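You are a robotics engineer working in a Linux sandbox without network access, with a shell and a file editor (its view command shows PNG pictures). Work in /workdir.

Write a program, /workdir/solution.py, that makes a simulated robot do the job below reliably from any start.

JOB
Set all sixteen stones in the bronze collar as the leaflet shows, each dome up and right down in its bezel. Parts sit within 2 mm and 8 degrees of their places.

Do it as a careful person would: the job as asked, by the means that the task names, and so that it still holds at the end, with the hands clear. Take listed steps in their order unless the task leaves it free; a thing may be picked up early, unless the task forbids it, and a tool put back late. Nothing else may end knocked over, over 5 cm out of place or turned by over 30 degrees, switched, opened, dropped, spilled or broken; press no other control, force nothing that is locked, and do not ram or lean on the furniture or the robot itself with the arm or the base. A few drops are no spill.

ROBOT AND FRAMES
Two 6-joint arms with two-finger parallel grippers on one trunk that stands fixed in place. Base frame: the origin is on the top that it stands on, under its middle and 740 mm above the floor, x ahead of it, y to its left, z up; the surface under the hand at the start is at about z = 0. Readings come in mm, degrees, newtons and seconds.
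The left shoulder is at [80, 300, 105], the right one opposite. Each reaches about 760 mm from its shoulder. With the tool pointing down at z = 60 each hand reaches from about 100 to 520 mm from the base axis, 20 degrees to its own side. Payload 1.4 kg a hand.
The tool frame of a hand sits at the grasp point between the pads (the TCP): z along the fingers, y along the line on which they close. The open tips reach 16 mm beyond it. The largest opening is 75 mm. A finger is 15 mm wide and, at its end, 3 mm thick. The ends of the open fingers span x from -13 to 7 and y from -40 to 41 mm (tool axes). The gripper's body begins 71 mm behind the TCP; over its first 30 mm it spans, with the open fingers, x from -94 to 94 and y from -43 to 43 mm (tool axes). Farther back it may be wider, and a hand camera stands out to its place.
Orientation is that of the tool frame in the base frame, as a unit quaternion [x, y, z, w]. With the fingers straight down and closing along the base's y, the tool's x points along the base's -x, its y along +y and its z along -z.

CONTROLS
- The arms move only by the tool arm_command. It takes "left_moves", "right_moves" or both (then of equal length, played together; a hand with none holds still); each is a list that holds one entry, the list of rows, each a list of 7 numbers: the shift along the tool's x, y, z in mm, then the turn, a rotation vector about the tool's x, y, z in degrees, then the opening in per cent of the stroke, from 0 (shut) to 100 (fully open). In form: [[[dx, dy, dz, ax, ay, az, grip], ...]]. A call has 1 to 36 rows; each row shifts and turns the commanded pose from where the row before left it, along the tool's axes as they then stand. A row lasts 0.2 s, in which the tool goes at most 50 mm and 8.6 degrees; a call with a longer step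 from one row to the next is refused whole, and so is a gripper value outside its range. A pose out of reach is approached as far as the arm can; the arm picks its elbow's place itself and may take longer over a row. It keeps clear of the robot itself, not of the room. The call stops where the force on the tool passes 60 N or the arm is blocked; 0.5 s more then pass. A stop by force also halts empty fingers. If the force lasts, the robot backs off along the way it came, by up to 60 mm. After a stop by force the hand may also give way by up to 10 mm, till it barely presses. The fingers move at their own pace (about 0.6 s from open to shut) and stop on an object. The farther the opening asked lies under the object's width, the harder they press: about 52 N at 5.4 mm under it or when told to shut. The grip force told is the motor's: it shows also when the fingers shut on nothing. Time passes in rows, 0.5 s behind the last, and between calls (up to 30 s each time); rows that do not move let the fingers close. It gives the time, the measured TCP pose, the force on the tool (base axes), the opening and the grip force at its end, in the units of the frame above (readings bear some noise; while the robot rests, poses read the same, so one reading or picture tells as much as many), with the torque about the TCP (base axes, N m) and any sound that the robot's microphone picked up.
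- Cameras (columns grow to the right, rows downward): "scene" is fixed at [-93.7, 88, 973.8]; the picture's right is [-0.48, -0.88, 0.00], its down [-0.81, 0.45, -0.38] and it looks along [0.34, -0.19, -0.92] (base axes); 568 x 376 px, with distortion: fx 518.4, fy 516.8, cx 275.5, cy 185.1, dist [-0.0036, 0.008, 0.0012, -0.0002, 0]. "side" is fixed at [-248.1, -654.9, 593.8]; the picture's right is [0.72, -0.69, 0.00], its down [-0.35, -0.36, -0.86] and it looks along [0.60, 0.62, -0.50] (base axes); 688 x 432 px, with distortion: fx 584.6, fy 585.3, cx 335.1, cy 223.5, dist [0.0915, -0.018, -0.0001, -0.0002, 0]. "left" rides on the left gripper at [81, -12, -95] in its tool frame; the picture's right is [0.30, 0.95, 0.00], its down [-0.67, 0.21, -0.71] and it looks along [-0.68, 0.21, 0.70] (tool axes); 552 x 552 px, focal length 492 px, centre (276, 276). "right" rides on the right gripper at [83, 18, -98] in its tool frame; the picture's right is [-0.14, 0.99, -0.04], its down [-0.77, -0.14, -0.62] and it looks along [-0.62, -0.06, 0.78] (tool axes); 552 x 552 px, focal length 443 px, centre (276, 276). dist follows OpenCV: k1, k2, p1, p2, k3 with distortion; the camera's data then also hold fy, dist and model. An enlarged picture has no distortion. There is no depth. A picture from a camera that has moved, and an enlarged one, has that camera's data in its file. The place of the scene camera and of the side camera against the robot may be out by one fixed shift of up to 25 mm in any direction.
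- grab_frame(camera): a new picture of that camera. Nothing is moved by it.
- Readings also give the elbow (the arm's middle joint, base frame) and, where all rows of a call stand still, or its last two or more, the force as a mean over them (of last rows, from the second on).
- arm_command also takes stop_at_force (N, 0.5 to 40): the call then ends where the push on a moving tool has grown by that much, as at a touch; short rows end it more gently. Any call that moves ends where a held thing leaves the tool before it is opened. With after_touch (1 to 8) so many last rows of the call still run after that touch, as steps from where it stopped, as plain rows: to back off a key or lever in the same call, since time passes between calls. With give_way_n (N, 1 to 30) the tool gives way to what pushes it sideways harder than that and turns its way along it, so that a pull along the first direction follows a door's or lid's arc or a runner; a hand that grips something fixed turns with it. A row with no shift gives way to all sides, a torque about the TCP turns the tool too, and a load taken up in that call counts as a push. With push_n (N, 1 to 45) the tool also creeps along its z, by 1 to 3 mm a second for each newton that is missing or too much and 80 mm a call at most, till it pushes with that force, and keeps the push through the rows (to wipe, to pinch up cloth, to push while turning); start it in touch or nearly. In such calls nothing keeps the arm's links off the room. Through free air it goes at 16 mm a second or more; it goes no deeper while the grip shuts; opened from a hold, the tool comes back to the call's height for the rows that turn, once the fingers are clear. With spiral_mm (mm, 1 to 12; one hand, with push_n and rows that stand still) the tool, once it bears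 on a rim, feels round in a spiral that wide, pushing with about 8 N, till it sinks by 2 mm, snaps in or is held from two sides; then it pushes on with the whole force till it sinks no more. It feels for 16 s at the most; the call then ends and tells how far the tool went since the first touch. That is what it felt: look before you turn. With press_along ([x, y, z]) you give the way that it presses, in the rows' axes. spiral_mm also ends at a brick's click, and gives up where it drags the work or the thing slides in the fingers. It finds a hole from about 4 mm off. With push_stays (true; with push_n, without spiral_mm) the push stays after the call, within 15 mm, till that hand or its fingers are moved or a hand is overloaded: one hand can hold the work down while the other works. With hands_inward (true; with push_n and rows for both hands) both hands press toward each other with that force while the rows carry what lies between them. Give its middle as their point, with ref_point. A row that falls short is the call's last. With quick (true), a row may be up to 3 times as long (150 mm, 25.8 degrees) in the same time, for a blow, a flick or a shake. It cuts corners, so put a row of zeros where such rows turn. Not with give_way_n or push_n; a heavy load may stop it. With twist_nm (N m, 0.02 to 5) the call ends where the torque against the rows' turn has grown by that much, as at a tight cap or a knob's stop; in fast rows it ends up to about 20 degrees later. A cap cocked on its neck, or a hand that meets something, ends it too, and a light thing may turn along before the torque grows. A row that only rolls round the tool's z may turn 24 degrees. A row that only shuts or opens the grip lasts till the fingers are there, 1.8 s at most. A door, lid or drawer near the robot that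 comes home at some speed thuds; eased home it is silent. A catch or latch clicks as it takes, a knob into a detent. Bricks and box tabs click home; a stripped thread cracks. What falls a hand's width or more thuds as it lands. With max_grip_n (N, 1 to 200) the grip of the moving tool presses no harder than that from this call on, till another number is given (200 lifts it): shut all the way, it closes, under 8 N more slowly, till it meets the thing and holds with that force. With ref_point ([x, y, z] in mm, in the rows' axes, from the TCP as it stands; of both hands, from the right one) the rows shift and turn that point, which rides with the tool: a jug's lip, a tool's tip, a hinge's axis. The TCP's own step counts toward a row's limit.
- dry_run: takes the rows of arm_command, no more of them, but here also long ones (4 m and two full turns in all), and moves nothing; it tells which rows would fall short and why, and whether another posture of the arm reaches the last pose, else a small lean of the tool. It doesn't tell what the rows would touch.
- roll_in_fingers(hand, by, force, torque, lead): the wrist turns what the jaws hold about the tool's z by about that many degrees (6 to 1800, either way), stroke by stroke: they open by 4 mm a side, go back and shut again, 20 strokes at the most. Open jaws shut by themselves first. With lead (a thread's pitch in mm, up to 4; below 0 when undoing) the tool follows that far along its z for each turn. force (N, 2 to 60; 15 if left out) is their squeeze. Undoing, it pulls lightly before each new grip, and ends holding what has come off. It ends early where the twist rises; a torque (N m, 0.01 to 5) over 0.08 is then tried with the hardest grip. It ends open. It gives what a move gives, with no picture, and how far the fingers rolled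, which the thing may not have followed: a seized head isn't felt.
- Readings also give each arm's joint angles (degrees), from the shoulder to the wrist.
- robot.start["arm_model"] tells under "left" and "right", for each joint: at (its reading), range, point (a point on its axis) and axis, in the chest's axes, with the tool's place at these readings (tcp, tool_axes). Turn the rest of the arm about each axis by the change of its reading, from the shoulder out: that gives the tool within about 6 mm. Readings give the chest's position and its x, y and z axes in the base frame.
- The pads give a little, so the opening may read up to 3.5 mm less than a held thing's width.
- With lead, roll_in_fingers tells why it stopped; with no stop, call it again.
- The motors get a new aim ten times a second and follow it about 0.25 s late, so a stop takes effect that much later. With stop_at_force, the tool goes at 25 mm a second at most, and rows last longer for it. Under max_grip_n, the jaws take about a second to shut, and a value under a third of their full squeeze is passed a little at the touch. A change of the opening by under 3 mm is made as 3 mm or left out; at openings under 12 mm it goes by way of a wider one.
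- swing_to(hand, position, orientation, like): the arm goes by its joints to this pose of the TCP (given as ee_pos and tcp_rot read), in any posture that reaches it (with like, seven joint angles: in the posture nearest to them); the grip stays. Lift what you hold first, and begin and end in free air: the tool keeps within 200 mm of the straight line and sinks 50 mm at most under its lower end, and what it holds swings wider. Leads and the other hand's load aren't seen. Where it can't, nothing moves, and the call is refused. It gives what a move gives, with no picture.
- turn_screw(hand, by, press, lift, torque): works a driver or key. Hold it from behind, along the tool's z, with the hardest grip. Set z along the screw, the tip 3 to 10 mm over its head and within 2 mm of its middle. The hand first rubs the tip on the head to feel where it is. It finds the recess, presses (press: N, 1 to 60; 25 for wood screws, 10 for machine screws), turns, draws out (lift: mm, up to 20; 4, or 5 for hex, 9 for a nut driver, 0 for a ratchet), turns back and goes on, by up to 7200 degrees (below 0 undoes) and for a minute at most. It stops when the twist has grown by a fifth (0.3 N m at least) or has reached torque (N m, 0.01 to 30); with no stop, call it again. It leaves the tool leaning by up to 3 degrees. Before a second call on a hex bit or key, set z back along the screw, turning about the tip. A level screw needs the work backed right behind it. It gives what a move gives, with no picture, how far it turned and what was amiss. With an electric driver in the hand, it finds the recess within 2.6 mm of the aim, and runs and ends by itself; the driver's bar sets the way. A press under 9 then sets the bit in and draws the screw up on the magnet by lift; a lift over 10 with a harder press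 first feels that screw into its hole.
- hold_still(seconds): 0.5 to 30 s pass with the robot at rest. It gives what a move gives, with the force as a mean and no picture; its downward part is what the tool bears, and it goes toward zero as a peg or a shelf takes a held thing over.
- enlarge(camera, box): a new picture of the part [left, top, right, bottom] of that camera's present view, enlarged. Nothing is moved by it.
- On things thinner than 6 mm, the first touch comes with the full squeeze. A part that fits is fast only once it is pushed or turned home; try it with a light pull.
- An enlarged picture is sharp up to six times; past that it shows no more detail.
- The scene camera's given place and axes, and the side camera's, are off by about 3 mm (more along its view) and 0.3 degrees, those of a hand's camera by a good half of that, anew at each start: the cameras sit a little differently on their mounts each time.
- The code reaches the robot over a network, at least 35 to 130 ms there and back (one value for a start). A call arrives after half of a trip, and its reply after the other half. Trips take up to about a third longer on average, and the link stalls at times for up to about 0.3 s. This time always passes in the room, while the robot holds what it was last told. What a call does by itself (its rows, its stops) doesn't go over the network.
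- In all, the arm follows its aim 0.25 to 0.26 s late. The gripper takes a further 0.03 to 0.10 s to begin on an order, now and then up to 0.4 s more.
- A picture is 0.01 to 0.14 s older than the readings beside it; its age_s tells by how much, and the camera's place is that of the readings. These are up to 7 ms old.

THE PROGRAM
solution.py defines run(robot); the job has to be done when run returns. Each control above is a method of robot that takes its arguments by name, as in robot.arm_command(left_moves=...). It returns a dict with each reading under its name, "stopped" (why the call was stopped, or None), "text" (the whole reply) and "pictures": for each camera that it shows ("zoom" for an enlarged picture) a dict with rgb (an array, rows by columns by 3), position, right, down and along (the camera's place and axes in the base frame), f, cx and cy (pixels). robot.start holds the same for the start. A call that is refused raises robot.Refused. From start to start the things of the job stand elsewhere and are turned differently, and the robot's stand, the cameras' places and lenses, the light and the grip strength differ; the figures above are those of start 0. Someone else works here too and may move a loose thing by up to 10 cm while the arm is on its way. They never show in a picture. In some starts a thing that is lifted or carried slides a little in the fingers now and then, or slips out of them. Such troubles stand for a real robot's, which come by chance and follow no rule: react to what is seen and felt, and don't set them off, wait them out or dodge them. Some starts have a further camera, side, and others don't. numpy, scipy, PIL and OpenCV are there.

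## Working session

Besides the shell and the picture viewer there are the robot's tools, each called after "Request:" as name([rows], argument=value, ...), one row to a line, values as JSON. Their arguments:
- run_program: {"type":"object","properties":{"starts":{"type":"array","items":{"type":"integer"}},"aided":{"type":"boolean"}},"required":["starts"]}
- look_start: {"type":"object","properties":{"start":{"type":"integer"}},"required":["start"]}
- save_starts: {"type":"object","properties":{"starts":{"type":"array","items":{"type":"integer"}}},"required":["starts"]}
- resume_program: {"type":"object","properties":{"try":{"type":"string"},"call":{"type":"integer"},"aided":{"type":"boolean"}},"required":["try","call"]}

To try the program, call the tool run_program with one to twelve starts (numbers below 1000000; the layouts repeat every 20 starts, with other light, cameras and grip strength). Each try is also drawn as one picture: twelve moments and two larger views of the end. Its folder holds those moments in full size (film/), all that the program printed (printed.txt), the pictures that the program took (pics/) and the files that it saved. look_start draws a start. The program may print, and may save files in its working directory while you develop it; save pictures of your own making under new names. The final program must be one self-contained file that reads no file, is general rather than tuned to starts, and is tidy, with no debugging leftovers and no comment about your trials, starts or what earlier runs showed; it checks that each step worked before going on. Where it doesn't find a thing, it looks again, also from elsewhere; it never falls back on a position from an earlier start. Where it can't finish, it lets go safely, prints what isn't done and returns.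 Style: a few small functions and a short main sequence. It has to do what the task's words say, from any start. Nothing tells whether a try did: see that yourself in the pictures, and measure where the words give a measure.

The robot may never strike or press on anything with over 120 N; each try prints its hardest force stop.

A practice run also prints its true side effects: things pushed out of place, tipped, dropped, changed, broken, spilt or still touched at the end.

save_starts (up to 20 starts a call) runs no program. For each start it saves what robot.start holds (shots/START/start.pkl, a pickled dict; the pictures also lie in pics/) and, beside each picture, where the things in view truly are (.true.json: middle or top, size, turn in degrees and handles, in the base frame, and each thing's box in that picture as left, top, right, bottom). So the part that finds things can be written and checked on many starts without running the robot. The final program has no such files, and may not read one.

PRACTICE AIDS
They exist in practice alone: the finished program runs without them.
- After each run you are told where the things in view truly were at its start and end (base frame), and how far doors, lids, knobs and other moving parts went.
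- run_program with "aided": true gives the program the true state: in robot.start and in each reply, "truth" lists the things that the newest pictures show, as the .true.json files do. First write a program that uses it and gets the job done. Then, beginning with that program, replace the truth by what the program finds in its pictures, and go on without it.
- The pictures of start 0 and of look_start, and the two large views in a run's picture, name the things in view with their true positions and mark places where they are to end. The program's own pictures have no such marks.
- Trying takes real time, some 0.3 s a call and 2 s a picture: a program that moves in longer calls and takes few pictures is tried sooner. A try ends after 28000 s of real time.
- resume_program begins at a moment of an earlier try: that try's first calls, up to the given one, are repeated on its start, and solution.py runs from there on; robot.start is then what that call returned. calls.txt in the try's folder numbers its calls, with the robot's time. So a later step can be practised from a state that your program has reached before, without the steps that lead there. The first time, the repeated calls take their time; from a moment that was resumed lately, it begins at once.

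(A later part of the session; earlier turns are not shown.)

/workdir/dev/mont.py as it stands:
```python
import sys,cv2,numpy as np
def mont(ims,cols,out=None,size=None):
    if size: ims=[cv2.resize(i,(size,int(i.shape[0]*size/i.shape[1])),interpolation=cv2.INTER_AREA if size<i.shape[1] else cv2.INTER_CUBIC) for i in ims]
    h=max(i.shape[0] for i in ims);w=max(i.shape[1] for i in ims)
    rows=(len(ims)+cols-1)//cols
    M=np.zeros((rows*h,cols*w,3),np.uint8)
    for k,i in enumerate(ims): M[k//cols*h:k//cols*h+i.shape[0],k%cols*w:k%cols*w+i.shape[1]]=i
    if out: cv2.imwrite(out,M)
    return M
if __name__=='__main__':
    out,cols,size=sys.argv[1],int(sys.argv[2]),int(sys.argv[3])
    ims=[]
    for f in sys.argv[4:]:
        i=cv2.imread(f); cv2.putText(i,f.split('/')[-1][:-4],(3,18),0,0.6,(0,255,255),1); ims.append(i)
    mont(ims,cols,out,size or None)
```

View /workdir/out/m.png

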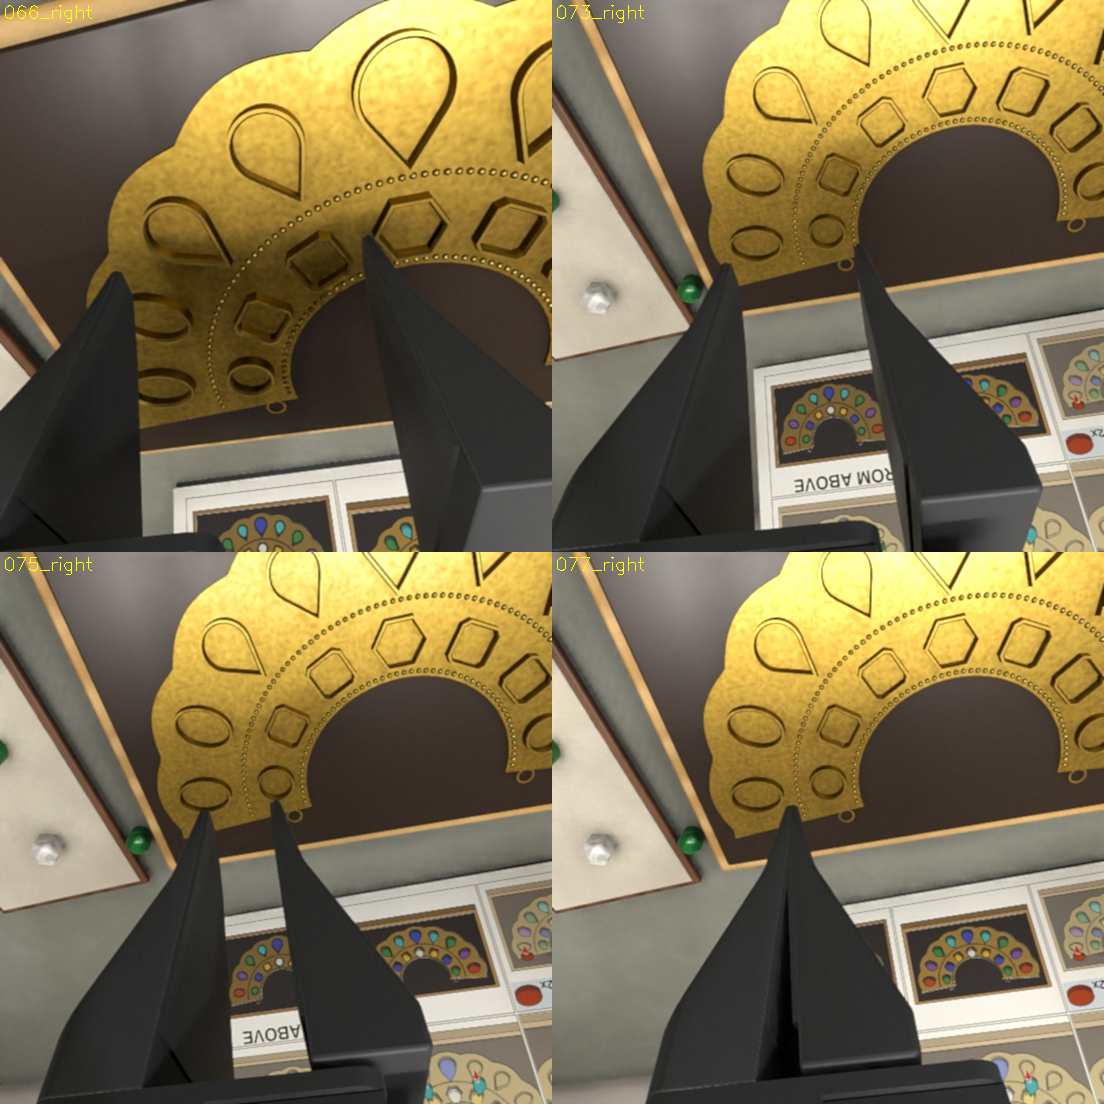

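```bash
cd /workdir && python3 - <<'EOF'
import pickle,numpy as np
from scipy.spatial.transform import Rotation as Rot
np.set_printoptions(precision=3,suppress=True,linewidth=200)
for s in (0,1,7):
  d=pickle.load(open(f'shots/{s}/start.pkl','rb'))
  for h in ('left','right'):
    m=d['arm_model'][h]
    idx=[0,1,3,4,5,6]
    at=np.array(m['at'])[idx];P=np.array(m['point'])[idx]+d['chest position'];A=np.array(m['axis'])[idx]
    q=np.array([0,0,90,90,90,0.])
    T=np.eye(4);pts=[];axs=[]
    for i in range(6):
        pts.append(T[:3,:3]@P[i]+T[:3,3]);axs.append(T[:3,:3]@A[i])
        R=Rot.from_rotvec(A[i]/np.linalg.norm(A[i])*np.radians(q[i]-at[i])).as_matrix()
        E=np.eye(4);E[:3,:3]=R;E[:3,3]=P[i]-R@P[i];T=T@E
    print(s,h,np.array(pts).round(1).tolist(),np.array(axs).round(3).tolist(),T[:3,:3]@(np.array(m['tcp'])+d['chest position'])+T[:3,3],(T[:3,:3]@np.array(m['tool_axes']).T).round(4).tolist(), np.array(m['tcp'])+d['chest position']-d[h+'_ee_pos'])
EOF
cat > solution.py <<'EOF'
import numpy as np, pickle, os, time
from scipy.spatial.transform import Rotation as Rot
def run(robot):
    c=robot.start['pictures']['scene']
    def zoom(p,half):
        d=np.array(p)-c['position']; z=d@c['along']; u=c['cx']+c['f']*(d@c['right'])/z; v=c['cy']+c['f']*(d@c['down'])/z
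        h=half*c['f']/z
        robot.enlarge(camera='scene',box=[max(0,int(u-h)),max(0,int(v-h)),min(568,int(u+h)),min(376,int(v+h))])
    for yaw in (0,90):
        R=Rot.from_euler('z',yaw,degrees=True)*Rot.from_quat([0,1,0,0])
        r=robot.swing_to(hand='left',position=[320,300,140],orientation=R.as_quat().tolist())
        for g in (100,25):
            r=robot.arm_command(left_moves=[[[0,0,0,0,0,0,g]]])
            print(r['left_ee_pos'],r['left_tcp_rot'],r['left_width'])
            zoom([320,300,220],120); zoom([320,300,140],30)
EOF
```

```text
0 left [[60.0, 300.1, 64.1], [80.0, 300.1, 105.0], [79.9, 300.1, 369.0], [325.0, 300.1, 429.1], [364.5, 300.1, 355.1], [325.0, 300.1, 319.8]] [[0.0, 0.0, -1.0], [0.0, 1.0, 0.0], [0.0, 1.0, -0.0], [0.0, 1.0, 0.0], [1.0, -0.0, 0.0], [-0.0, 0.0, 1.0]] [281.032 300.065 188.744] [[-1.0, 0.0001, 0.0001], [0.0002, 1.0, -0.0], [-0.0001, -0.0, -1.0]] [0.  0.1 0. ]
0 right [[60.0, -299.9, 64.1], [80.0, -299.9, 105.0], [79.9, -299.8, 369.0], [325.0, -299.9, 429.0], [364.5, -299.9, 355.0], [325.0, -299.9, 319.7]] [[0.0, 0.0, 1.0], [-0.0, 1.0, 0.0], [-0.0, 1.0, -0.0], [-0.0, 1.0, -0.0], [-1.0, -0.0, -0.0], [-0.0, 0.0, -1.0]] [ 280.967 -299.909  188.749] [[-1.0, -0.0, -0.0], [-0.0, 1.0, 0.0], [0.0, 0.0001, -1.0]] [0.1 0.3 0.1]
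1 left [[60.0, 300.0, 64.1], [80.0, 300.0, 105.0], [80.0, 300.0, 369.0], [325.0, 300.0, 429.0], [364.5, 300.0, 355.0], [325.0, 299.9, 319.7]] [[0.0, 0.0, -1.0], [0.0, 1.0, 0.0], [0.0, 1.0, 0.0], [0.0, 1.0, 0.0], [1.0, -0.0, 0.0], [-0.0, 0.0, 1.0]] [281.015 299.941 188.716] [[-1.0, 0.0001, 0.0], [0.0, 1.0, -0.0], [-0.0, -0.0001, -1.0]] [0.  0.1 0. ]
1 right [[60.0, -300.0, 64.1], [80.0, -300.0, 105.0], [80.0, -299.9, 369.1], [325.0, -300.0, 429.0], [364.5, -300.0, 355.0], [325.0, -300.0, 319.8]] [[0.0, 0.0, 1.0], [-0.0, 1.0, 0.0], [-0.0, 1.0, -0.0], [-0.0, 1.0, 0.0], [-1.0, -0.0, 0.0], [-0.0, 0.0, -1.0]] [ 280.947 -300.024  188.704] [[-1.0, -0.0, -0.0001], [-0.0, 1.0, 0.0001], [0.0001, 0.0, -1.0]] [ 0.  -0.1  0. ]
7 left [[60.0, 299.9, 64.0], [80.0, 299.8, 104.9], [80.0, 299.9, 369.0], [325.0, 299.9, 429.0], [364.4, 299.9, 355.0], [325.0, 299.9, 319.7]] [[0.0, 0.0, -1.0], [-0.0, 1.0, 0.0], [-0.0, 1.0, 0.0], [-0.0, 1.0, 0.0], [1.0, 0.0, 0.0], [0.0, -0.0, 1.0]] [280.998 299.914 188.63 ] [[-1.0001, -0.0001, -0.0], [0.0, 1.0, 0.0], [0.0, -0.0001, -1.0]] [ 0.   0.  -0.2]
7 right [[60.0, -300.1, 64.0], [80.0, -300.0, 104.9], [80.0, -300.1, 369.0], [325.0, -300.0, 428.9], [364.5, -300.1, 354.9], [325.0, -300.1, 319.7]] [[0.0, 0.0, 1.0], [-0.0, 1.0, 0.0], [-0.0, 1.0, -0.0], [-0.0, 1.0, -0.0], [-1.0, 0.0, -0.0], [0.0, -0.0, -1.0]] [ 280.965 -300.114  188.65 ] [[-1.0, 0.0, 0.0001], [-0.0, 1.0, -0.0], [-0.0001, -0.0001, -1.0]] [ 0.  -0.   0.1]
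```

Request:
run_program(starts=[14])

```text
start 14: the program ran to its end; ended at 8 s after 14 calls; force stops 0; side effects: none; picture: runs/004_start14/film.png
truly, at the start (base frame, mm): collar setting block middle [277.0, -41.0, 15.0], turned 8.0 degrees; carnelian oval middle [370.0, -343.0, 14.0], turned 154.0 degrees; amethyst oval middle [283.0, -249.0, 14.0], turned 9.0 degrees; malachite drop middle [223.0, -314.0, 14.0], turned -95.0 degrees; turquoise drop middle [229.0, -274.0, 14.0], turned -106.0 degrees; large lapis drop middle [395.0, 218.0, 14.0], turned 158.0 degrees; turquoise drop middle [329.0, 247.0, 14.0], turned 132.0 degrees; malachite drop middle [295.0, -287.0, 14.0], turned -42.0 degrees; amethyst oval middle [360.0, 255.0, 14.0], turned 11.0 degrees; carnelian oval middle [459.0, 192.0, 14.0], turned -10.0 degrees; malachite cabochon middle [397.0, -262.0, 14.0], turned -4.0 degrees; lapis square middle [309.0, -366.0, 14.0], turned -6.0 degrees; amber square middle [251.0, 174.0, 14.0], turned -162.0 degrees; howlite hexagon middle [420.0, -339.0, 14.0], turned -64.0 degrees; amber square middle [442.0, 143.0, 14.0], turned 65.0 degrees; lapis square middle [308.0, 221.0, 14.0], turned -100.0 degrees
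truly, at the end (base frame, mm): collar setting block middle [277.0, -41.0, 15.0], turned 8.0 degrees; carnelian oval middle [370.0, -343.0, 14.0], turned 154.0 degrees; amethyst oval middle [283.0, -249.0, 14.0], turned 9.0 degrees; malachite drop middle [223.0, -314.0, 14.0], turned -95.0 degrees; turquoise drop middle [229.0, -274.0, 14.0], turned -106.0 degrees; large lapis drop middle [395.0, 218.0, 14.0], turned 158.0 degrees; turquoise drop middle [329.0, 247.0, 14.0], turned 132.0 degrees; malachite drop middle [295.0, -287.0, 14.0], turned -42.0 degrees; amethyst oval middle [360.0, 255.0, 14.0], turned 11.0 degrees; carnelian oval middle [459.0, 192.0, 14.0], turned -10.0 degrees; malachite cabochon middle [397.0, -262.0, 14.0], turned -4.0 degrees; lapis square middle [309.0, -366.0, 14.0], turned -6.0 degrees; amber square middle [251.0, 174.0, 14.0], turned -162.0 degrees; howlite hexagon middle [420.0, -339.0, 14.0], turned -64.0 degrees; amber square middle [442.0, 143.0, 14.0], turned 65.0 degrees; lapis square middle [308.0, 221.0, 14.0], turned -100.0 degrees
[323.3, 298.8, 140.7] [-0.001, 1.0, -0.001, 0.003] 75.1
[321.4, 299.3, 140.1] [-0.002, 1.0, -0.001, 0.001] 19.1
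[320.8, 299.5, 139.8] [-0.705, 0.709, -0.001, -0.001] 74.7
[320.7, 300.0, 139.8] [-0.706, 0.708, 0.0, 0.0] 19.1
```

```bash
cd /workdir && python3 dev/mont.py out/m.png 2 0 runs/004_start14/pics/*zoom.png
```

```text
(no output)
```

View /workdir/out/m.png

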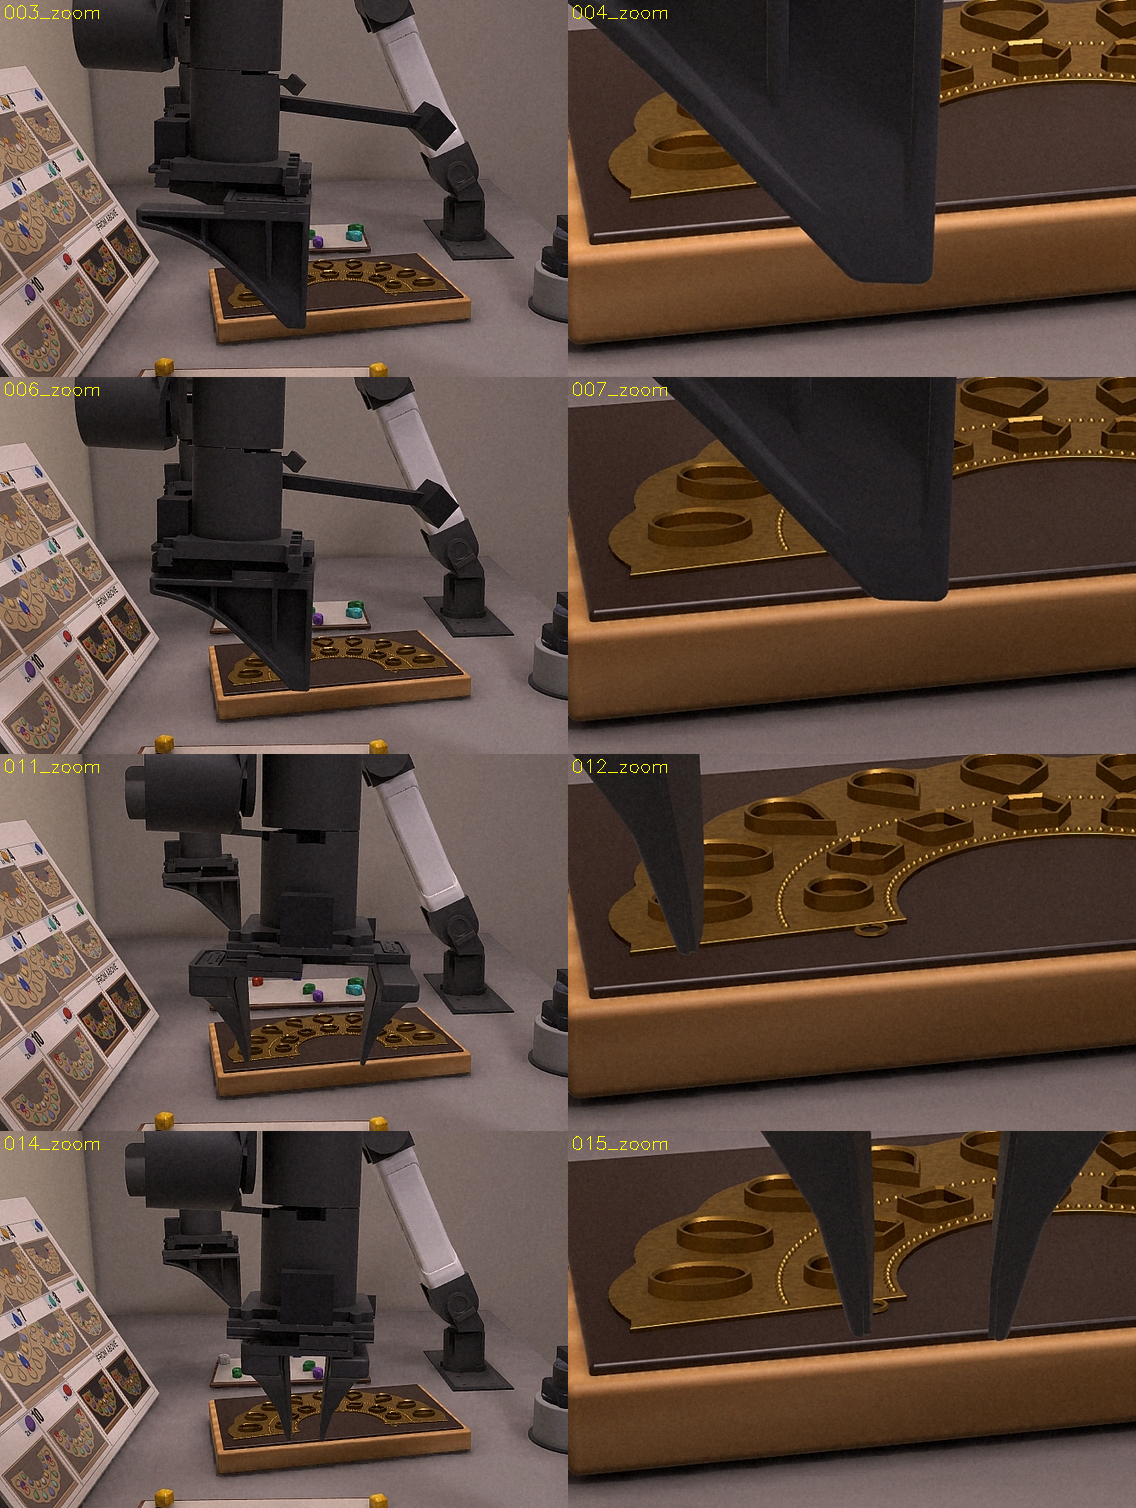

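```bash
cd /workdir && df -h . | tail -1 && cat > dev/base.py <<'EOF'
import numpy as np, cv2
from scipy.spatial.transform import Rotation as Rot
np.set_printoptions(precision=2, suppress=True, linewidth=200)
def rot(axis, deg):
    return Rot.from_euler(axis, deg, degrees=True).as_matrix()
def pose(R=None, p=(0, 0, 0)):
    T = np.eye(4)
    if R is not None: T[:3, :3] = R
    T[:3, 3] = p
    return T
def inv(T):
    return pose(T[:3, :3].T, -T[:3, :3].T @ T[:3, 3])
def apply(T, P):
    return np.asarray(P) @ T[:3, :3].T + T[:3, 3]
def twist(T):
    return np.r_[T[:3, 3], np.degrees(cv2.Rodrigues(T[:3, :3])[0].ravel())]
def untwist(v):
    return pose(cv2.Rodrigues(np.radians(np.asarray(v[3:6], float)))[0], v[:3])
DOWN = np.diag([-1., 1, -1])
SIDE = {'left': 1, 'right': -1}
FORE = np.hypot(245, 60); FORE_A = np.degrees(np.arctan2(60, 245))
LO = np.array([-140, -80, 6, -84, 6, -114]); HI = np.array([165, 110, 170, 84, 174, 114])
def fk(hand, q):
    s = -SIDE[hand]
    T = pose(rot('z', s * q[0]), (60, 300 * SIDE[hand], 105))
    T = T @ pose(rot('y', q[1]), (20, 0, 0)) @ pose(rot('y', q[2] - 90), (0, 0, 264)) @ pose(rot('y', q[3] - 90), (245, 0, 60))
    T = T @ pose(rot('x', -s * (q[4] - 90)), (0, 0, -74)) @ pose(rot('z', -s * q[5]))
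    return T @ pose(DOWN, (-44, 0, -166.3))
def ik(hand, T):
    s = -SIDE[hand]
    W = T @ inv(pose(DOWN, (-44, 0, -166.3)))
    w = W[:3, 3] - (60, 300 * SIDE[hand], 105)
    a = np.degrees(np.arctan2(w[1], w[0]))
    p, x, z = Rot.from_matrix(rot('z', -a) @ W[:3, :3]).as_euler('YXZ', degrees=True)
    r = np.hypot(w[0], w[1]) - 20 + 74 * np.sin(np.radians(p)); h = w[2] + 74 * np.cos(np.radians(p))
    d = np.hypot(r, h)
    c = (264**2 + d * d - FORE**2) / (2 * 264 * d)
    if abs(c) > 1: return None
    q2 = np.degrees(np.arctan2(r, h) - np.arccos(c))
    q3 = 180 - np.degrees(np.arccos((264**2 + FORE**2 - d * d) / (2 * 264 * FORE))) + FORE_A
    return np.array([s * a, q2, q3, p + 180 - q2 - q3, 90 - s * x, -s * z])
def ok(hand, T):
    q = ik(hand, T)
    return q is not None and (q > LO).all() and (q < HI).all()
def campose(p):
    return pose(Rot.from_matrix(np.c_[p['right'], p['down'], p['along']]).as_matrix(), p['position'])
def readpose(r, hand):
    return pose(Rot.from_quat(r[hand + '_tcp_rot']).as_matrix(), r[hand + '_ee_pos'])
def project(p, C, P):
    Q = apply(inv(C), P)
    return Q[..., :2] / Q[..., 2:] * p['f'] + (p['cx'], p['cy'])
def loadpic(path):
    import json
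    p = json.load(open(path[:-4] + '.json')); p['rgb'] = cv2.imread(path)[:, :, ::-1].copy()
    return p
def rectify(p, C, B, x0, x1, y0, y1, res):
    X, Y = np.meshgrid(np.arange(x0, x1, res), np.arange(y1, y0, -res))
    uv = project(p, C, apply(B, np.dstack([X, Y, 0 * X]))).astype(np.float32) - 0.5
    return cv2.remap(p['rgb'], uv[..., 0], uv[..., 1], cv2.INTER_CUBIC)
EOF
cat > solution.py <<'EOF'
import sys, pickle, time
sys.path.insert(0,'/workdir/dev')
from base import *
def run(robot):
    log=[]; st=robot.start
    truth={ (t['name'],tuple(t['centre'])):t for t in st['truth']}
    blk=st['truth'][0]; c=np.array(blk['centre'][:2]+[blk['foot_top_z'][1]])
    def swing(hand,T):
        r=robot.swing_to(hand=hand,position=T[:3,3].tolist(),orientation=Rot.from_matrix(T[:3,:3]).as_quat().tolist())
        return robot.hold_still(seconds=0.5)
    def snap(hand,tag,r,T):
        p=robot.enlarge(camera=hand,box=[0,0,552,552])['pictures']['zoom']
        p['rgb']=cv2.imencode('.png',p['rgb'])[1]
        log.append(dict(hand=hand,tag=tag,r={k:v for k,v in r.items() if k not in('pictures','text')},pic=p,cmd=T))
    for hand in SIDE:
        swing(hand,pose(rot('y',-30)@DOWN,(330,330*SIDE[hand],200)))
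    sc=st['pictures']['scene']
    for dx in (-100,0,100):
      for dy in (-50,50):
        u,v=project(sc,campose(sc),c+rot('z',blk['yaw'])@[dx,dy,0])
        p=robot.enlarge(camera='scene',box=[int(u-47),int(v-31),int(u+47),int(v+31)])['pictures']['zoom']
        p['rgb']=cv2.imencode('.png',p['rgb'])[1]
        log.append(dict(tag='scene',pic=p))
    rng=np.random.default_rng(1)
    for hand,s in SIDE.items():
        m=st['arm_model'][hand]
        X=inv(pose(Rot.from_matrix(np.array(m['tool_axes']).T).as_matrix(),st[hand+'_ee_pos']))@campose(st['pictures'][hand])
        aim=X[:3,:3]@[0,-0.27,1]; aim/=np.linalg.norm(aim)
        def view(target,R,dist):
            return pose(R,np.array(target)-R@(X[:3,3]+aim*dist))
        for x in (200,300,400):
            for pit in range(0,60,3):
                T=view((x,260*s,0),rot('y',-pit)@rot('z',-90*s)@rot('y',20)@DOWN,330)
                if ok(hand,T): snap(hand,'tray',swing(hand,T),T); break
        n=0
        while n<22:
            R=rot('z',-s*rng.uniform(-50,150))@rot('y',rng.uniform(-25,30))@rot('x',rng.uniform(-25,25))@DOWN
            T=view(c+np.r_[rng.uniform(-50,50,2),0],R,rng.uniform(190,340))
            if not ok(hand,T) or T[2,3]<125 or apply(T,[[-134,0,-166],[-94,0,-50],[90,0,-95]])[:,0].max()>440 or apply(T,[[-94,60,-50],[-94,-60,-50],[90,0,-95]])[:,2].min()<110: continue
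            try: r=swing(hand,T)
            except robot.Refused as e: print(e); continue
            snap(hand,'block',r,T); n+=1
        for z,pit in ((80,35),(200,50)):
            T=view((540,0,z),rot('z',-s*25)@rot('y',-pit)@DOWN,430)
            if ok(hand,T): snap(hand,'leaflet',swing(hand,T),T)
            else: print('no',ik(hand,T))
        swing(hand,pose(rot('y',-30)@DOWN,(330,330*SIDE[hand],200)))
    pickle.dump(dict(start=st,log=log),open('log.pkl','wb'))
EOF
python3 - <<'EOF'
import sys;sys.path.insert(0,'dev')
from base import *
import pickle
d=pickle.load(open('shots/0/start.pkl','rb'))
for h in SIDE: print(ik(h,readpose(d,h)),d[h+'_joint angles'])
q=[20,30,70,50,60,40]
for h in SIDE: print(ik(h,fk(h,q)))
print(fk('right',[35.3, 16.8, 79.7, 83.5, 89.6, 35.3]))
EOF
```

```text
/dev/vda        252G  1.5G   80G   2% /
[ 0.4  25.13 75.84 79.82 89.65  0.4 ] [0.4, 25.1, 0.0, 75.8, 79.8, 89.7, 0.4]
[ 0.4  25.97 73.64 81.53 89.65  0.51] [0.4, 25.9, 0.0, 73.7, 81.4, 89.6, 0.5]
[20. 30. 70. 50. 60. 40.]
[20. 30. 70. 50. 60. 40.]
[[ -1.     0.    -0.   298.14]
 [ -0.     1.     0.01 -98.81]
 [  0.     0.01  -1.   149.49]
 [  0.     0.     0.     1.  ]]
```

Request:
run_program(starts=[0,13,3,20], aided=true)

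```text
start 0: the program ran to its end; ended at 131 s after 164 calls; force stops 0; side effects: none; picture: runs/005_start0/film.png
truly, at the start (base frame, mm): collar setting block middle [294.0, -38.0, 19.0], turned -84.0 degrees; carnelian oval middle [148.0, 177.0, 17.0], turned -125.0 degrees; amethyst oval middle [219.0, -274.0, 17.0], turned -155.0 degrees; malachite drop middle [404.0, -381.0, 8.0], turned -120.0 degrees; turquoise drop middle [258.0, -247.0, 17.0], turned -69.0 degrees; large lapis drop middle [308.0, 192.0, 17.0], turned 122.0 degrees; turquoise drop middle [325.0, -328.0, 17.0], turned -104.0 degrees; malachite drop middle [320.0, -273.0, 17.0], turned -162.0 degrees; amethyst oval middle [156.0, 278.0, 8.0], turned -154.0 degrees; carnelian oval middle [358.0, 209.0, 17.0], turned 5.0 degrees; malachite cabochon middle [397.0, -203.0, 8.0], turned 86.0 degrees; lapis square middle [149.0, 236.0, 17.0], turned 130.0 degrees; amber square middle [241.0, -310.0, 17.0], turned 94.0 degrees; howlite hexagon middle [391.0, -263.0, 17.0], turned 80.0 degrees; amber square middle [346.0, 249.0, 17.0], turned -178.0 degrees; lapis square middle [337.0, 274.0, 17.0], turned -46.0 degrees
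truly, at the end (base frame, mm): collar setting block middle [294.0, -38.0, 19.0], turned -84.0 degrees; carnelian oval middle [148.0, 177.0, 17.0], turned -125.0 degrees; amethyst oval middle [219.0, -274.0, 17.0], turned -155.0 degrees; malachite drop middle [404.0, -381.0, 8.0], turned -120.0 degrees; turquoise drop middle [258.0, -247.0, 17.0], turned -69.0 degrees; large lapis drop middle [308.0, 192.0, 17.0], turned 122.0 degrees; turquoise drop middle [325.0, -328.0, 17.0], turned -104.0 degrees; malachite drop middle [320.0, -273.0, 17.0], turned -162.0 degrees; amethyst oval middle [156.0, 278.0, 8.0], turned -154.0 degrees; carnelian oval middle [358.0, 209.0, 17.0], turned 5.0 degrees; malachite cabochon middle [397.0, -203.0, 8.0], turned 86.0 degrees; lapis square middle [149.0, 236.0, 17.0], turned 130.0 degrees; amber square middle [241.0, -310.0, 17.0], turned 94.0 degrees; howlite hexagon middle [391.0, -263.0, 17.0], turned 80.0 degrees; amber square middle [346.0, 249.0, 17.0], turned -178.0 degrees; lapis square middle [337.0, 274.0, 17.0], turned -46.0 degrees

start 13: the program ran to its end; ended at 130 s after 164 calls; force stops 0; side effects: none; picture: runs/005_start13/film.png
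truly, at the start (base frame, mm): collar setting block middle [290.0, 23.0, 11.0], turned 165.0 degrees; amethyst oval middle [462.0, -293.0, 11.0], turned -111.0 degrees; carnelian oval middle [372.0, -200.0, 11.0], turned -114.0 degrees; malachite drop middle [380.0, -311.0, 11.0], turned 168.0 degrees; turquoise drop middle [320.0, -207.0, 11.0], turned 110.0 degrees; large lapis drop middle [350.0, 225.0, 11.0], turned -11.0 degrees; turquoise drop middle [420.0, 343.0, 11.0], turned -82.0 degrees; malachite drop middle [401.0, -283.0, 11.0], turned 174.0 degrees; carnelian oval middle [417.0, 265.0, 11.0], turned 137.0 degrees; amethyst oval middle [306.0, 333.0, 11.0], turned 166.0 degrees; malachite cabochon middle [299.0, 211.0, 11.0], turned -135.0 degrees; lapis square middle [374.0, 286.0, 11.0], turned 151.0 degrees; amber square middle [340.0, -265.0, 11.0], turned 78.0 degrees; howlite hexagon middle [489.0, -223.0, 2.0], turned 77.0 degrees; amber square middle [260.0, -265.0, 11.0], turned -47.0 degrees; lapis square middle [200.0, 290.0, 1.0], turned -165.0 degrees
truly, at the end (base frame, mm): collar setting block middle [290.0, 23.0, 11.0], turned 165.0 degrees; amethyst oval middle [462.0, -293.0, 11.0], turned -111.0 degrees; carnelian oval middle [372.0, -200.0, 11.0], turned -114.0 degrees; malachite drop middle [380.0, -311.0, 11.0], turned 168.0 degrees; turquoise drop middle [320.0, -207.0, 11.0], turned 110.0 degrees; large lapis drop middle [350.0, 225.0, 11.0], turned -11.0 degrees; turquoise drop middle [420.0, 343.0, 11.0], turned -82.0 degrees; malachite drop middle [401.0, -283.0, 11.0], turned 174.0 degrees; carnelian oval middle [417.0, 265.0, 11.0], turned 137.0 degrees; amethyst oval middle [306.0, 333.0, 11.0], turned 166.0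 degrees; malachite cabochon middle [299.0, 211.0, 11.0], turned -135.0 degrees; lapis square middle [374.0, 286.0, 11.0], turned 151.0 degrees; amber square middle [340.0, -265.0, 11.0], turned 78.0 degrees; howlite hexagon middle [489.0, -223.0, 2.0], turned 77.0 degrees; amber square middle [260.0, -265.0, 11.0], turned -47.0 degrees; lapis square middle [200.0, 290.0, 1.0], turned -165.0 degrees

start 3: the program ran to its end; ended at 127 s after 164 calls; force stops 0; side effects: none; picture: runs/005_start3/film.png
truly, at the start (base frame, mm): collar setting block middle [323.0, -13.0, 11.0], turned -87.0 degrees; carnelian oval middle [450.0, -259.0, 8.0], turned -73.0 degrees; amethyst oval middle [413.0, -338.0, 0.0], turned 46.0 degrees; malachite drop middle [271.0, 205.0, 8.0], turned 14.0 degrees; turquoise drop middle [305.0, -312.0, 8.0], turned 178.0 degrees; large lapis drop middle [348.0, 312.0, 0.0], turned 79.0 degrees; turquoise drop middle [313.0, -262.0, 8.0], turned 175.0 degrees; malachite drop middle [254.0, -208.0, 8.0], turned -14.0 degrees; amethyst oval middle [427.0, 262.0, 8.0], turned 147.0 degrees; carnelian oval middle [195.0, 163.0, 0.0], turned 173.0 degrees; malachite cabochon middle [359.0, -218.0, 8.0], turned -72.0 degrees; lapis square middle [461.0, -335.0, 0.0], turned -130.0 degrees; amber square middle [282.0, 320.0, 1.0], turned -1.0 degrees; howlite hexagon middle [364.0, -350.0, 1.0], turned 30.0 degrees; amber square middle [359.0, 186.0, 8.0], turned 5.0 degrees; lapis square middle [237.0, 176.0, 8.0], turned 90.0 degrees
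truly, at the end (base frame, mm): collar setting block middle [323.0, -13.0, 11.0], turned -87.0 degrees; carnelian oval middle [450.0, -259.0, 8.0], turned -73.0 degrees; amethyst oval middle [413.0, -338.0, 0.0], turned 46.0 degrees; malachite drop middle [271.0, 205.0, 8.0], turned 14.0 degrees; turquoise drop middle [305.0, -312.0, 8.0], turned 178.0 degrees; large lapis drop middle [348.0, 312.0, 0.0], turned 79.0 degrees; turquoise drop middle [313.0, -262.0, 8.0], turned 175.0 degrees; malachite drop middle [254.0, -208.0, 8.0], turned -14.0 degrees; amethyst oval middle [427.0, 262.0, 8.0], turned 147.0 degrees; carnelian oval middle [195.0, 163.0, 0.0], turned 173.0 degrees; malachite cabochon middle [359.0, -218.0, 8.0], turned -72.0 degrees; lapis square middle [461.0, -335.0, 0.0], turned -130.0 degrees; amber square middle [282.0, 320.0, 1.0], turned -1.0 degrees; howlite hexagon middle [364.0, -350.0, 1.0], turned 30.0 degrees; amber square middle [359.0, 186.0, 8.0], turned 5.0 degrees; lapis square middle [237.0, 176.0, 8.0], turned 90.0 degrees

start 20: the program ran to its end; ended at 132 s after 164 calls; force stops 0; side effects: none; picture: runs/005_start20/film.png
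truly, at the start (base frame, mm): collar setting block middle [294.0, -38.0, 19.0], turned -84.0 degrees; carnelian oval middle [148.0, 177.0, 17.0], turned -125.0 degrees; amethyst oval middle [219.0, -274.0, 17.0], turned -155.0 degrees; malachite drop middle [406.0, -373.0, 8.0], turned -128.0 degrees; turquoise drop middle [258.0, -247.0, 17.0], turned -69.0 degrees; large lapis drop middle [308.0, 192.0, 17.0], turned 122.0 degrees; turquoise drop middle [325.0, -328.0, 17.0], turned -104.0 degrees; malachite drop middle [320.0, -273.0, 17.0], turned -162.0 degrees; amethyst oval middle [156.0, 278.0, 8.0], turned -154.0 degrees; carnelian oval middle [358.0, 209.0, 17.0], turned 5.0 degrees; malachite cabochon middle [397.0, -202.0, 8.0], turned 86.0 degrees; lapis square middle [149.0, 236.0, 17.0], turned 130.0 degrees; amber square middle [241.0, -310.0, 17.0], turned 94.0 degrees; howlite hexagon middle [391.0, -263.0, 17.0], turned 80.0 degrees; amber square middle [346.0, 249.0, 17.0], turned -178.0 degrees; lapis square middle [337.0, 274.0, 17.0], turned -46.0 degrees
truly, at the end (base frame, mm): collar setting block middle [294.0, -38.0, 19.0], turned -84.0 degrees; carnelian oval middle [148.0, 177.0, 17.0], turned -125.0 degrees; amethyst oval middle [219.0, -274.0, 17.0], turned -155.0 degrees; malachite drop middle [406.0, -373.0, 8.0], turned -128.0 degrees; turquoise drop middle [258.0, -247.0, 17.0], turned -69.0 degrees; large lapis drop middle [308.0, 192.0, 17.0], turned 122.0 degrees; turquoise drop middle [325.0, -328.0, 17.0], turned -104.0 degrees; malachite drop middle [320.0, -273.0, 17.0], turned -162.0 degrees; amethyst oval middle [156.0, 278.0, 8.0], turned -154.0 degrees; carnelian oval middle [358.0, 209.0, 17.0], turned 5.0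 degrees; malachite cabochon middle [397.0, -202.0, 8.0], turned 86.0 degrees; lapis square middle [149.0, 236.0, 17.0], turned 130.0 degrees; amber square middle [241.0, -310.0, 17.0], turned 94.0 degrees; howlite hexagon middle [391.0, -263.0, 17.0], turned 80.0 degrees; amber square middle [346.0, 249.0, 17.0], turned -178.0 degrees; lapis square middle [337.0, 274.0, 17.0], turned -46.0 degrees
```

```bash
cd /workdir; du -sh runs/*; python3 - <<'EOF'
import sys;sys.path.insert(0,'dev')
from base import *
from mont import mont
import pickle,glob
ims=[]
for f in sorted(glob.glob('runs/*/log.pkl')):
    L=pickle.load(open(f,'rb'))['log']
    ims+=[cv2.imdecode(e['pic']['rgb'],1)[::-1,::-1,::-1] for e in L if e['tag']=='leaflet'][::2]
mont(ims,3,'out/m.png')
EOF
```

```text
11M	runs/002_start0
8.1M	runs/003_start0
7.7M	runs/004_start14
57M	runs/005_start0
54M	runs/005_start13
57M	runs/005_start20
58M	runs/005_start3
```

View /workdir/out/m.png

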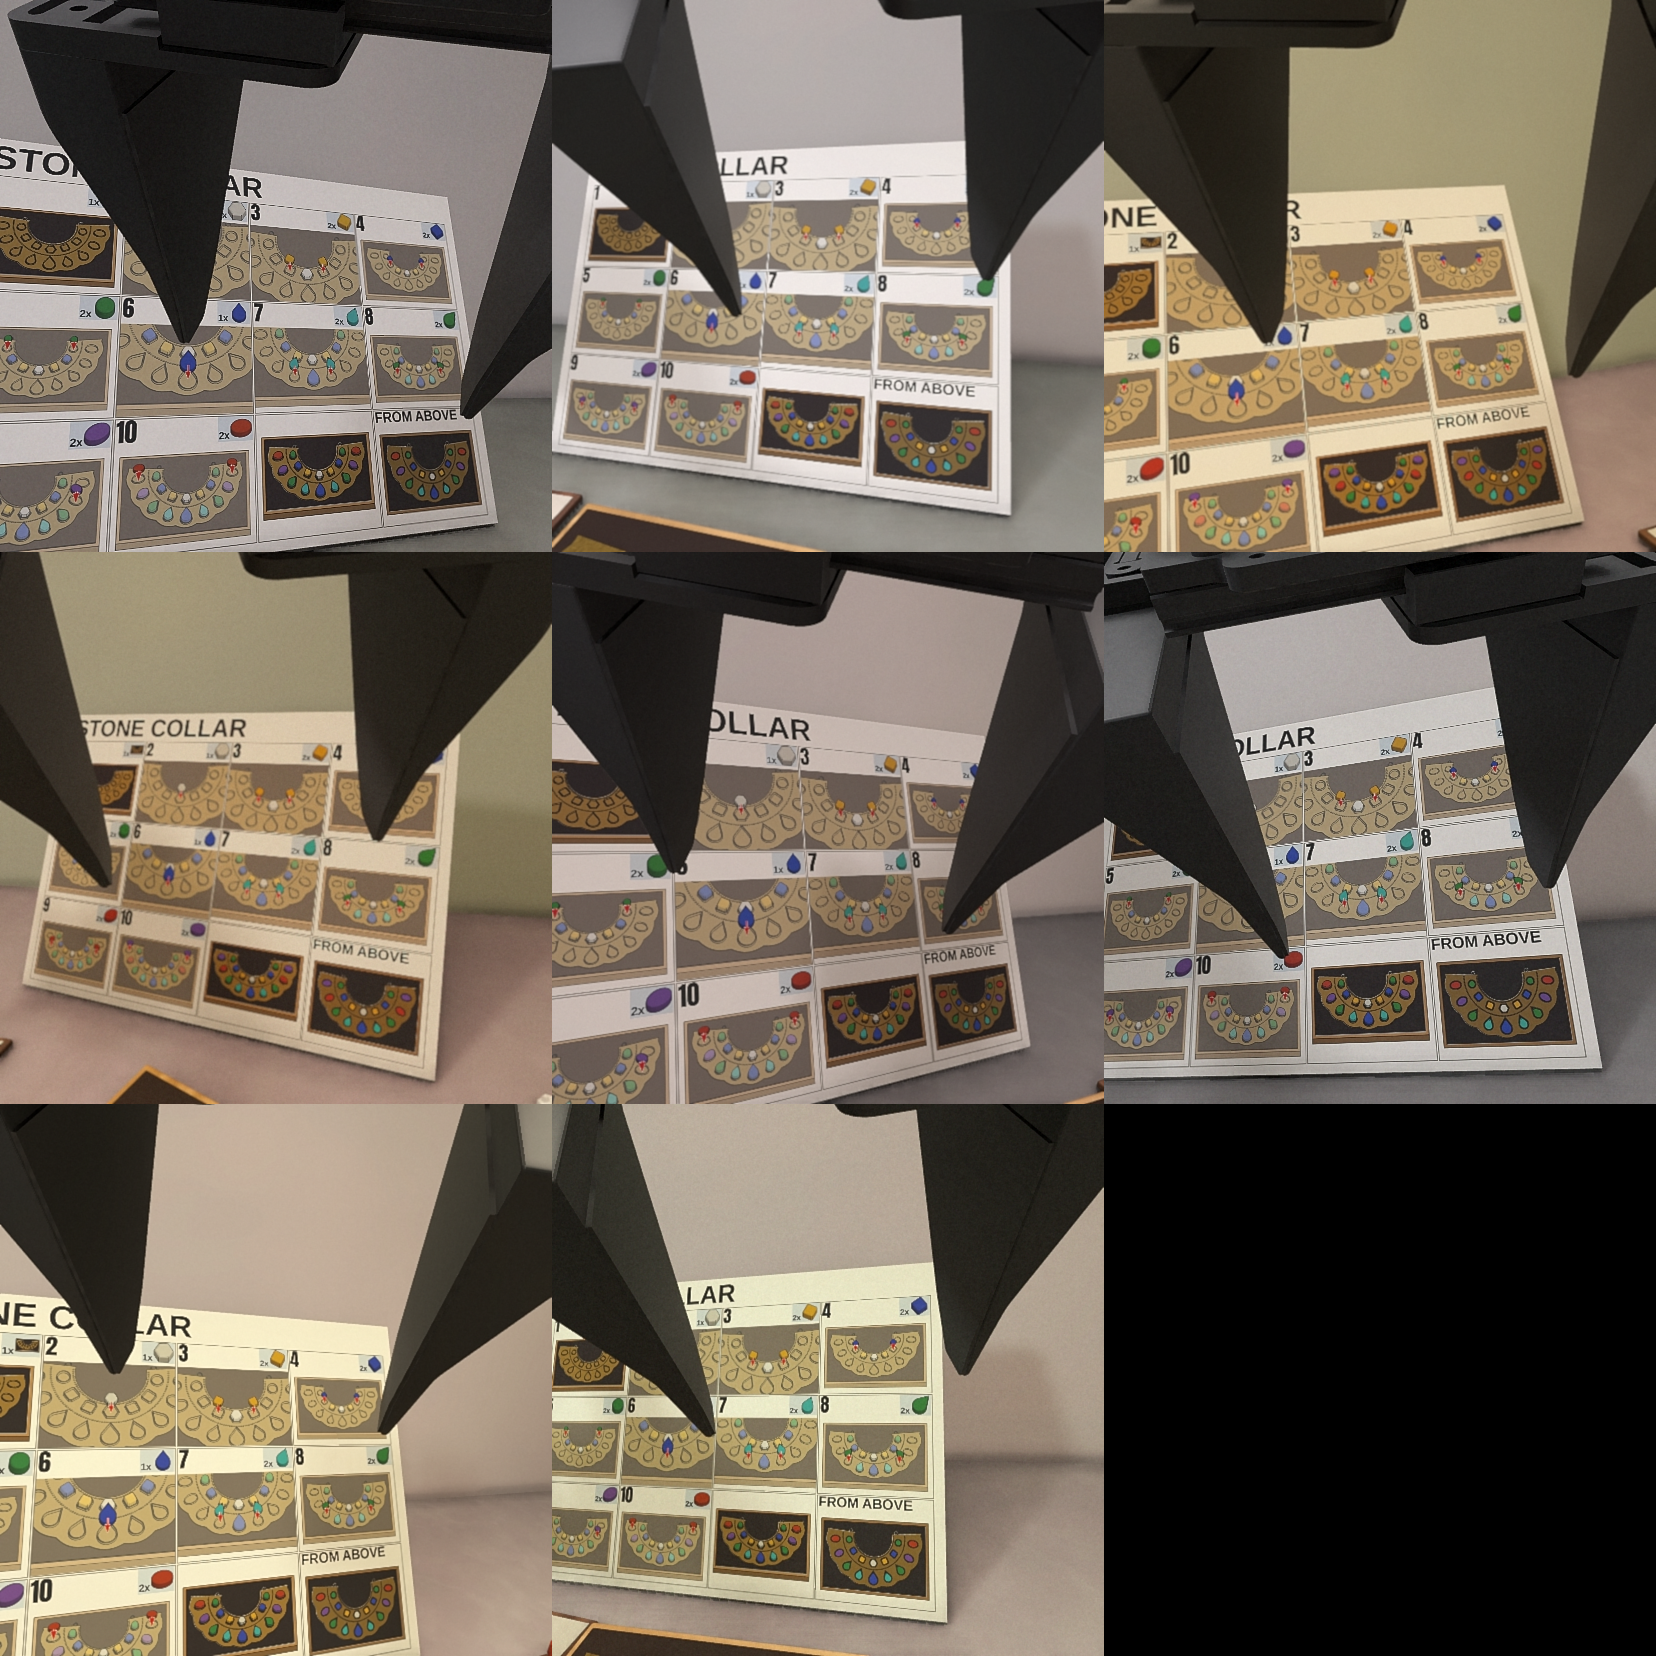

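```bash
cd /workdir && python3 - <<'EOF'
import sys;sys.path.insert(0,'dev')
from base import *
from mont import mont
import pickle,glob
D=pickle.load(open('runs/005_start0/log.pkl','rb'));L=D['log']
b=D['start']['truth'][0]
B=pose(rot('z',b['yaw']),b['centre'][:2]+[b['foot_top_z'][1]-4])
acc=0;w=0
for e in L:
    if e['tag']!='scene':continue
    p=dict(e['pic']);p['rgb']=cv2.imdecode(p['rgb'],1)
    r=rectify(p,campose(p),B,-160,160,-105,105,0.2).astype(float)
    m=cv2.erode((r.sum(2)>0).astype(np.uint8),np.ones((9,9)))[...,None]
    acc=acc+r*m;w=w+m
cv2.imwrite('out/rect.png',(acc/np.maximum(w,1))[:,:,::-1].astype(np.uint8))
ims=[]
for f in sorted(glob.glob('runs/005*/log.pkl')):
    L=pickle.load(open(f,'rb'))['log']
    ims+=[cv2.imdecode(e['pic']['rgb'],1)[:,:,::-1] for e in L if e['tag']=='block'][::9]
mont(ims,5,'out/m.png',300)
EOF
```

```text
(no output)
```

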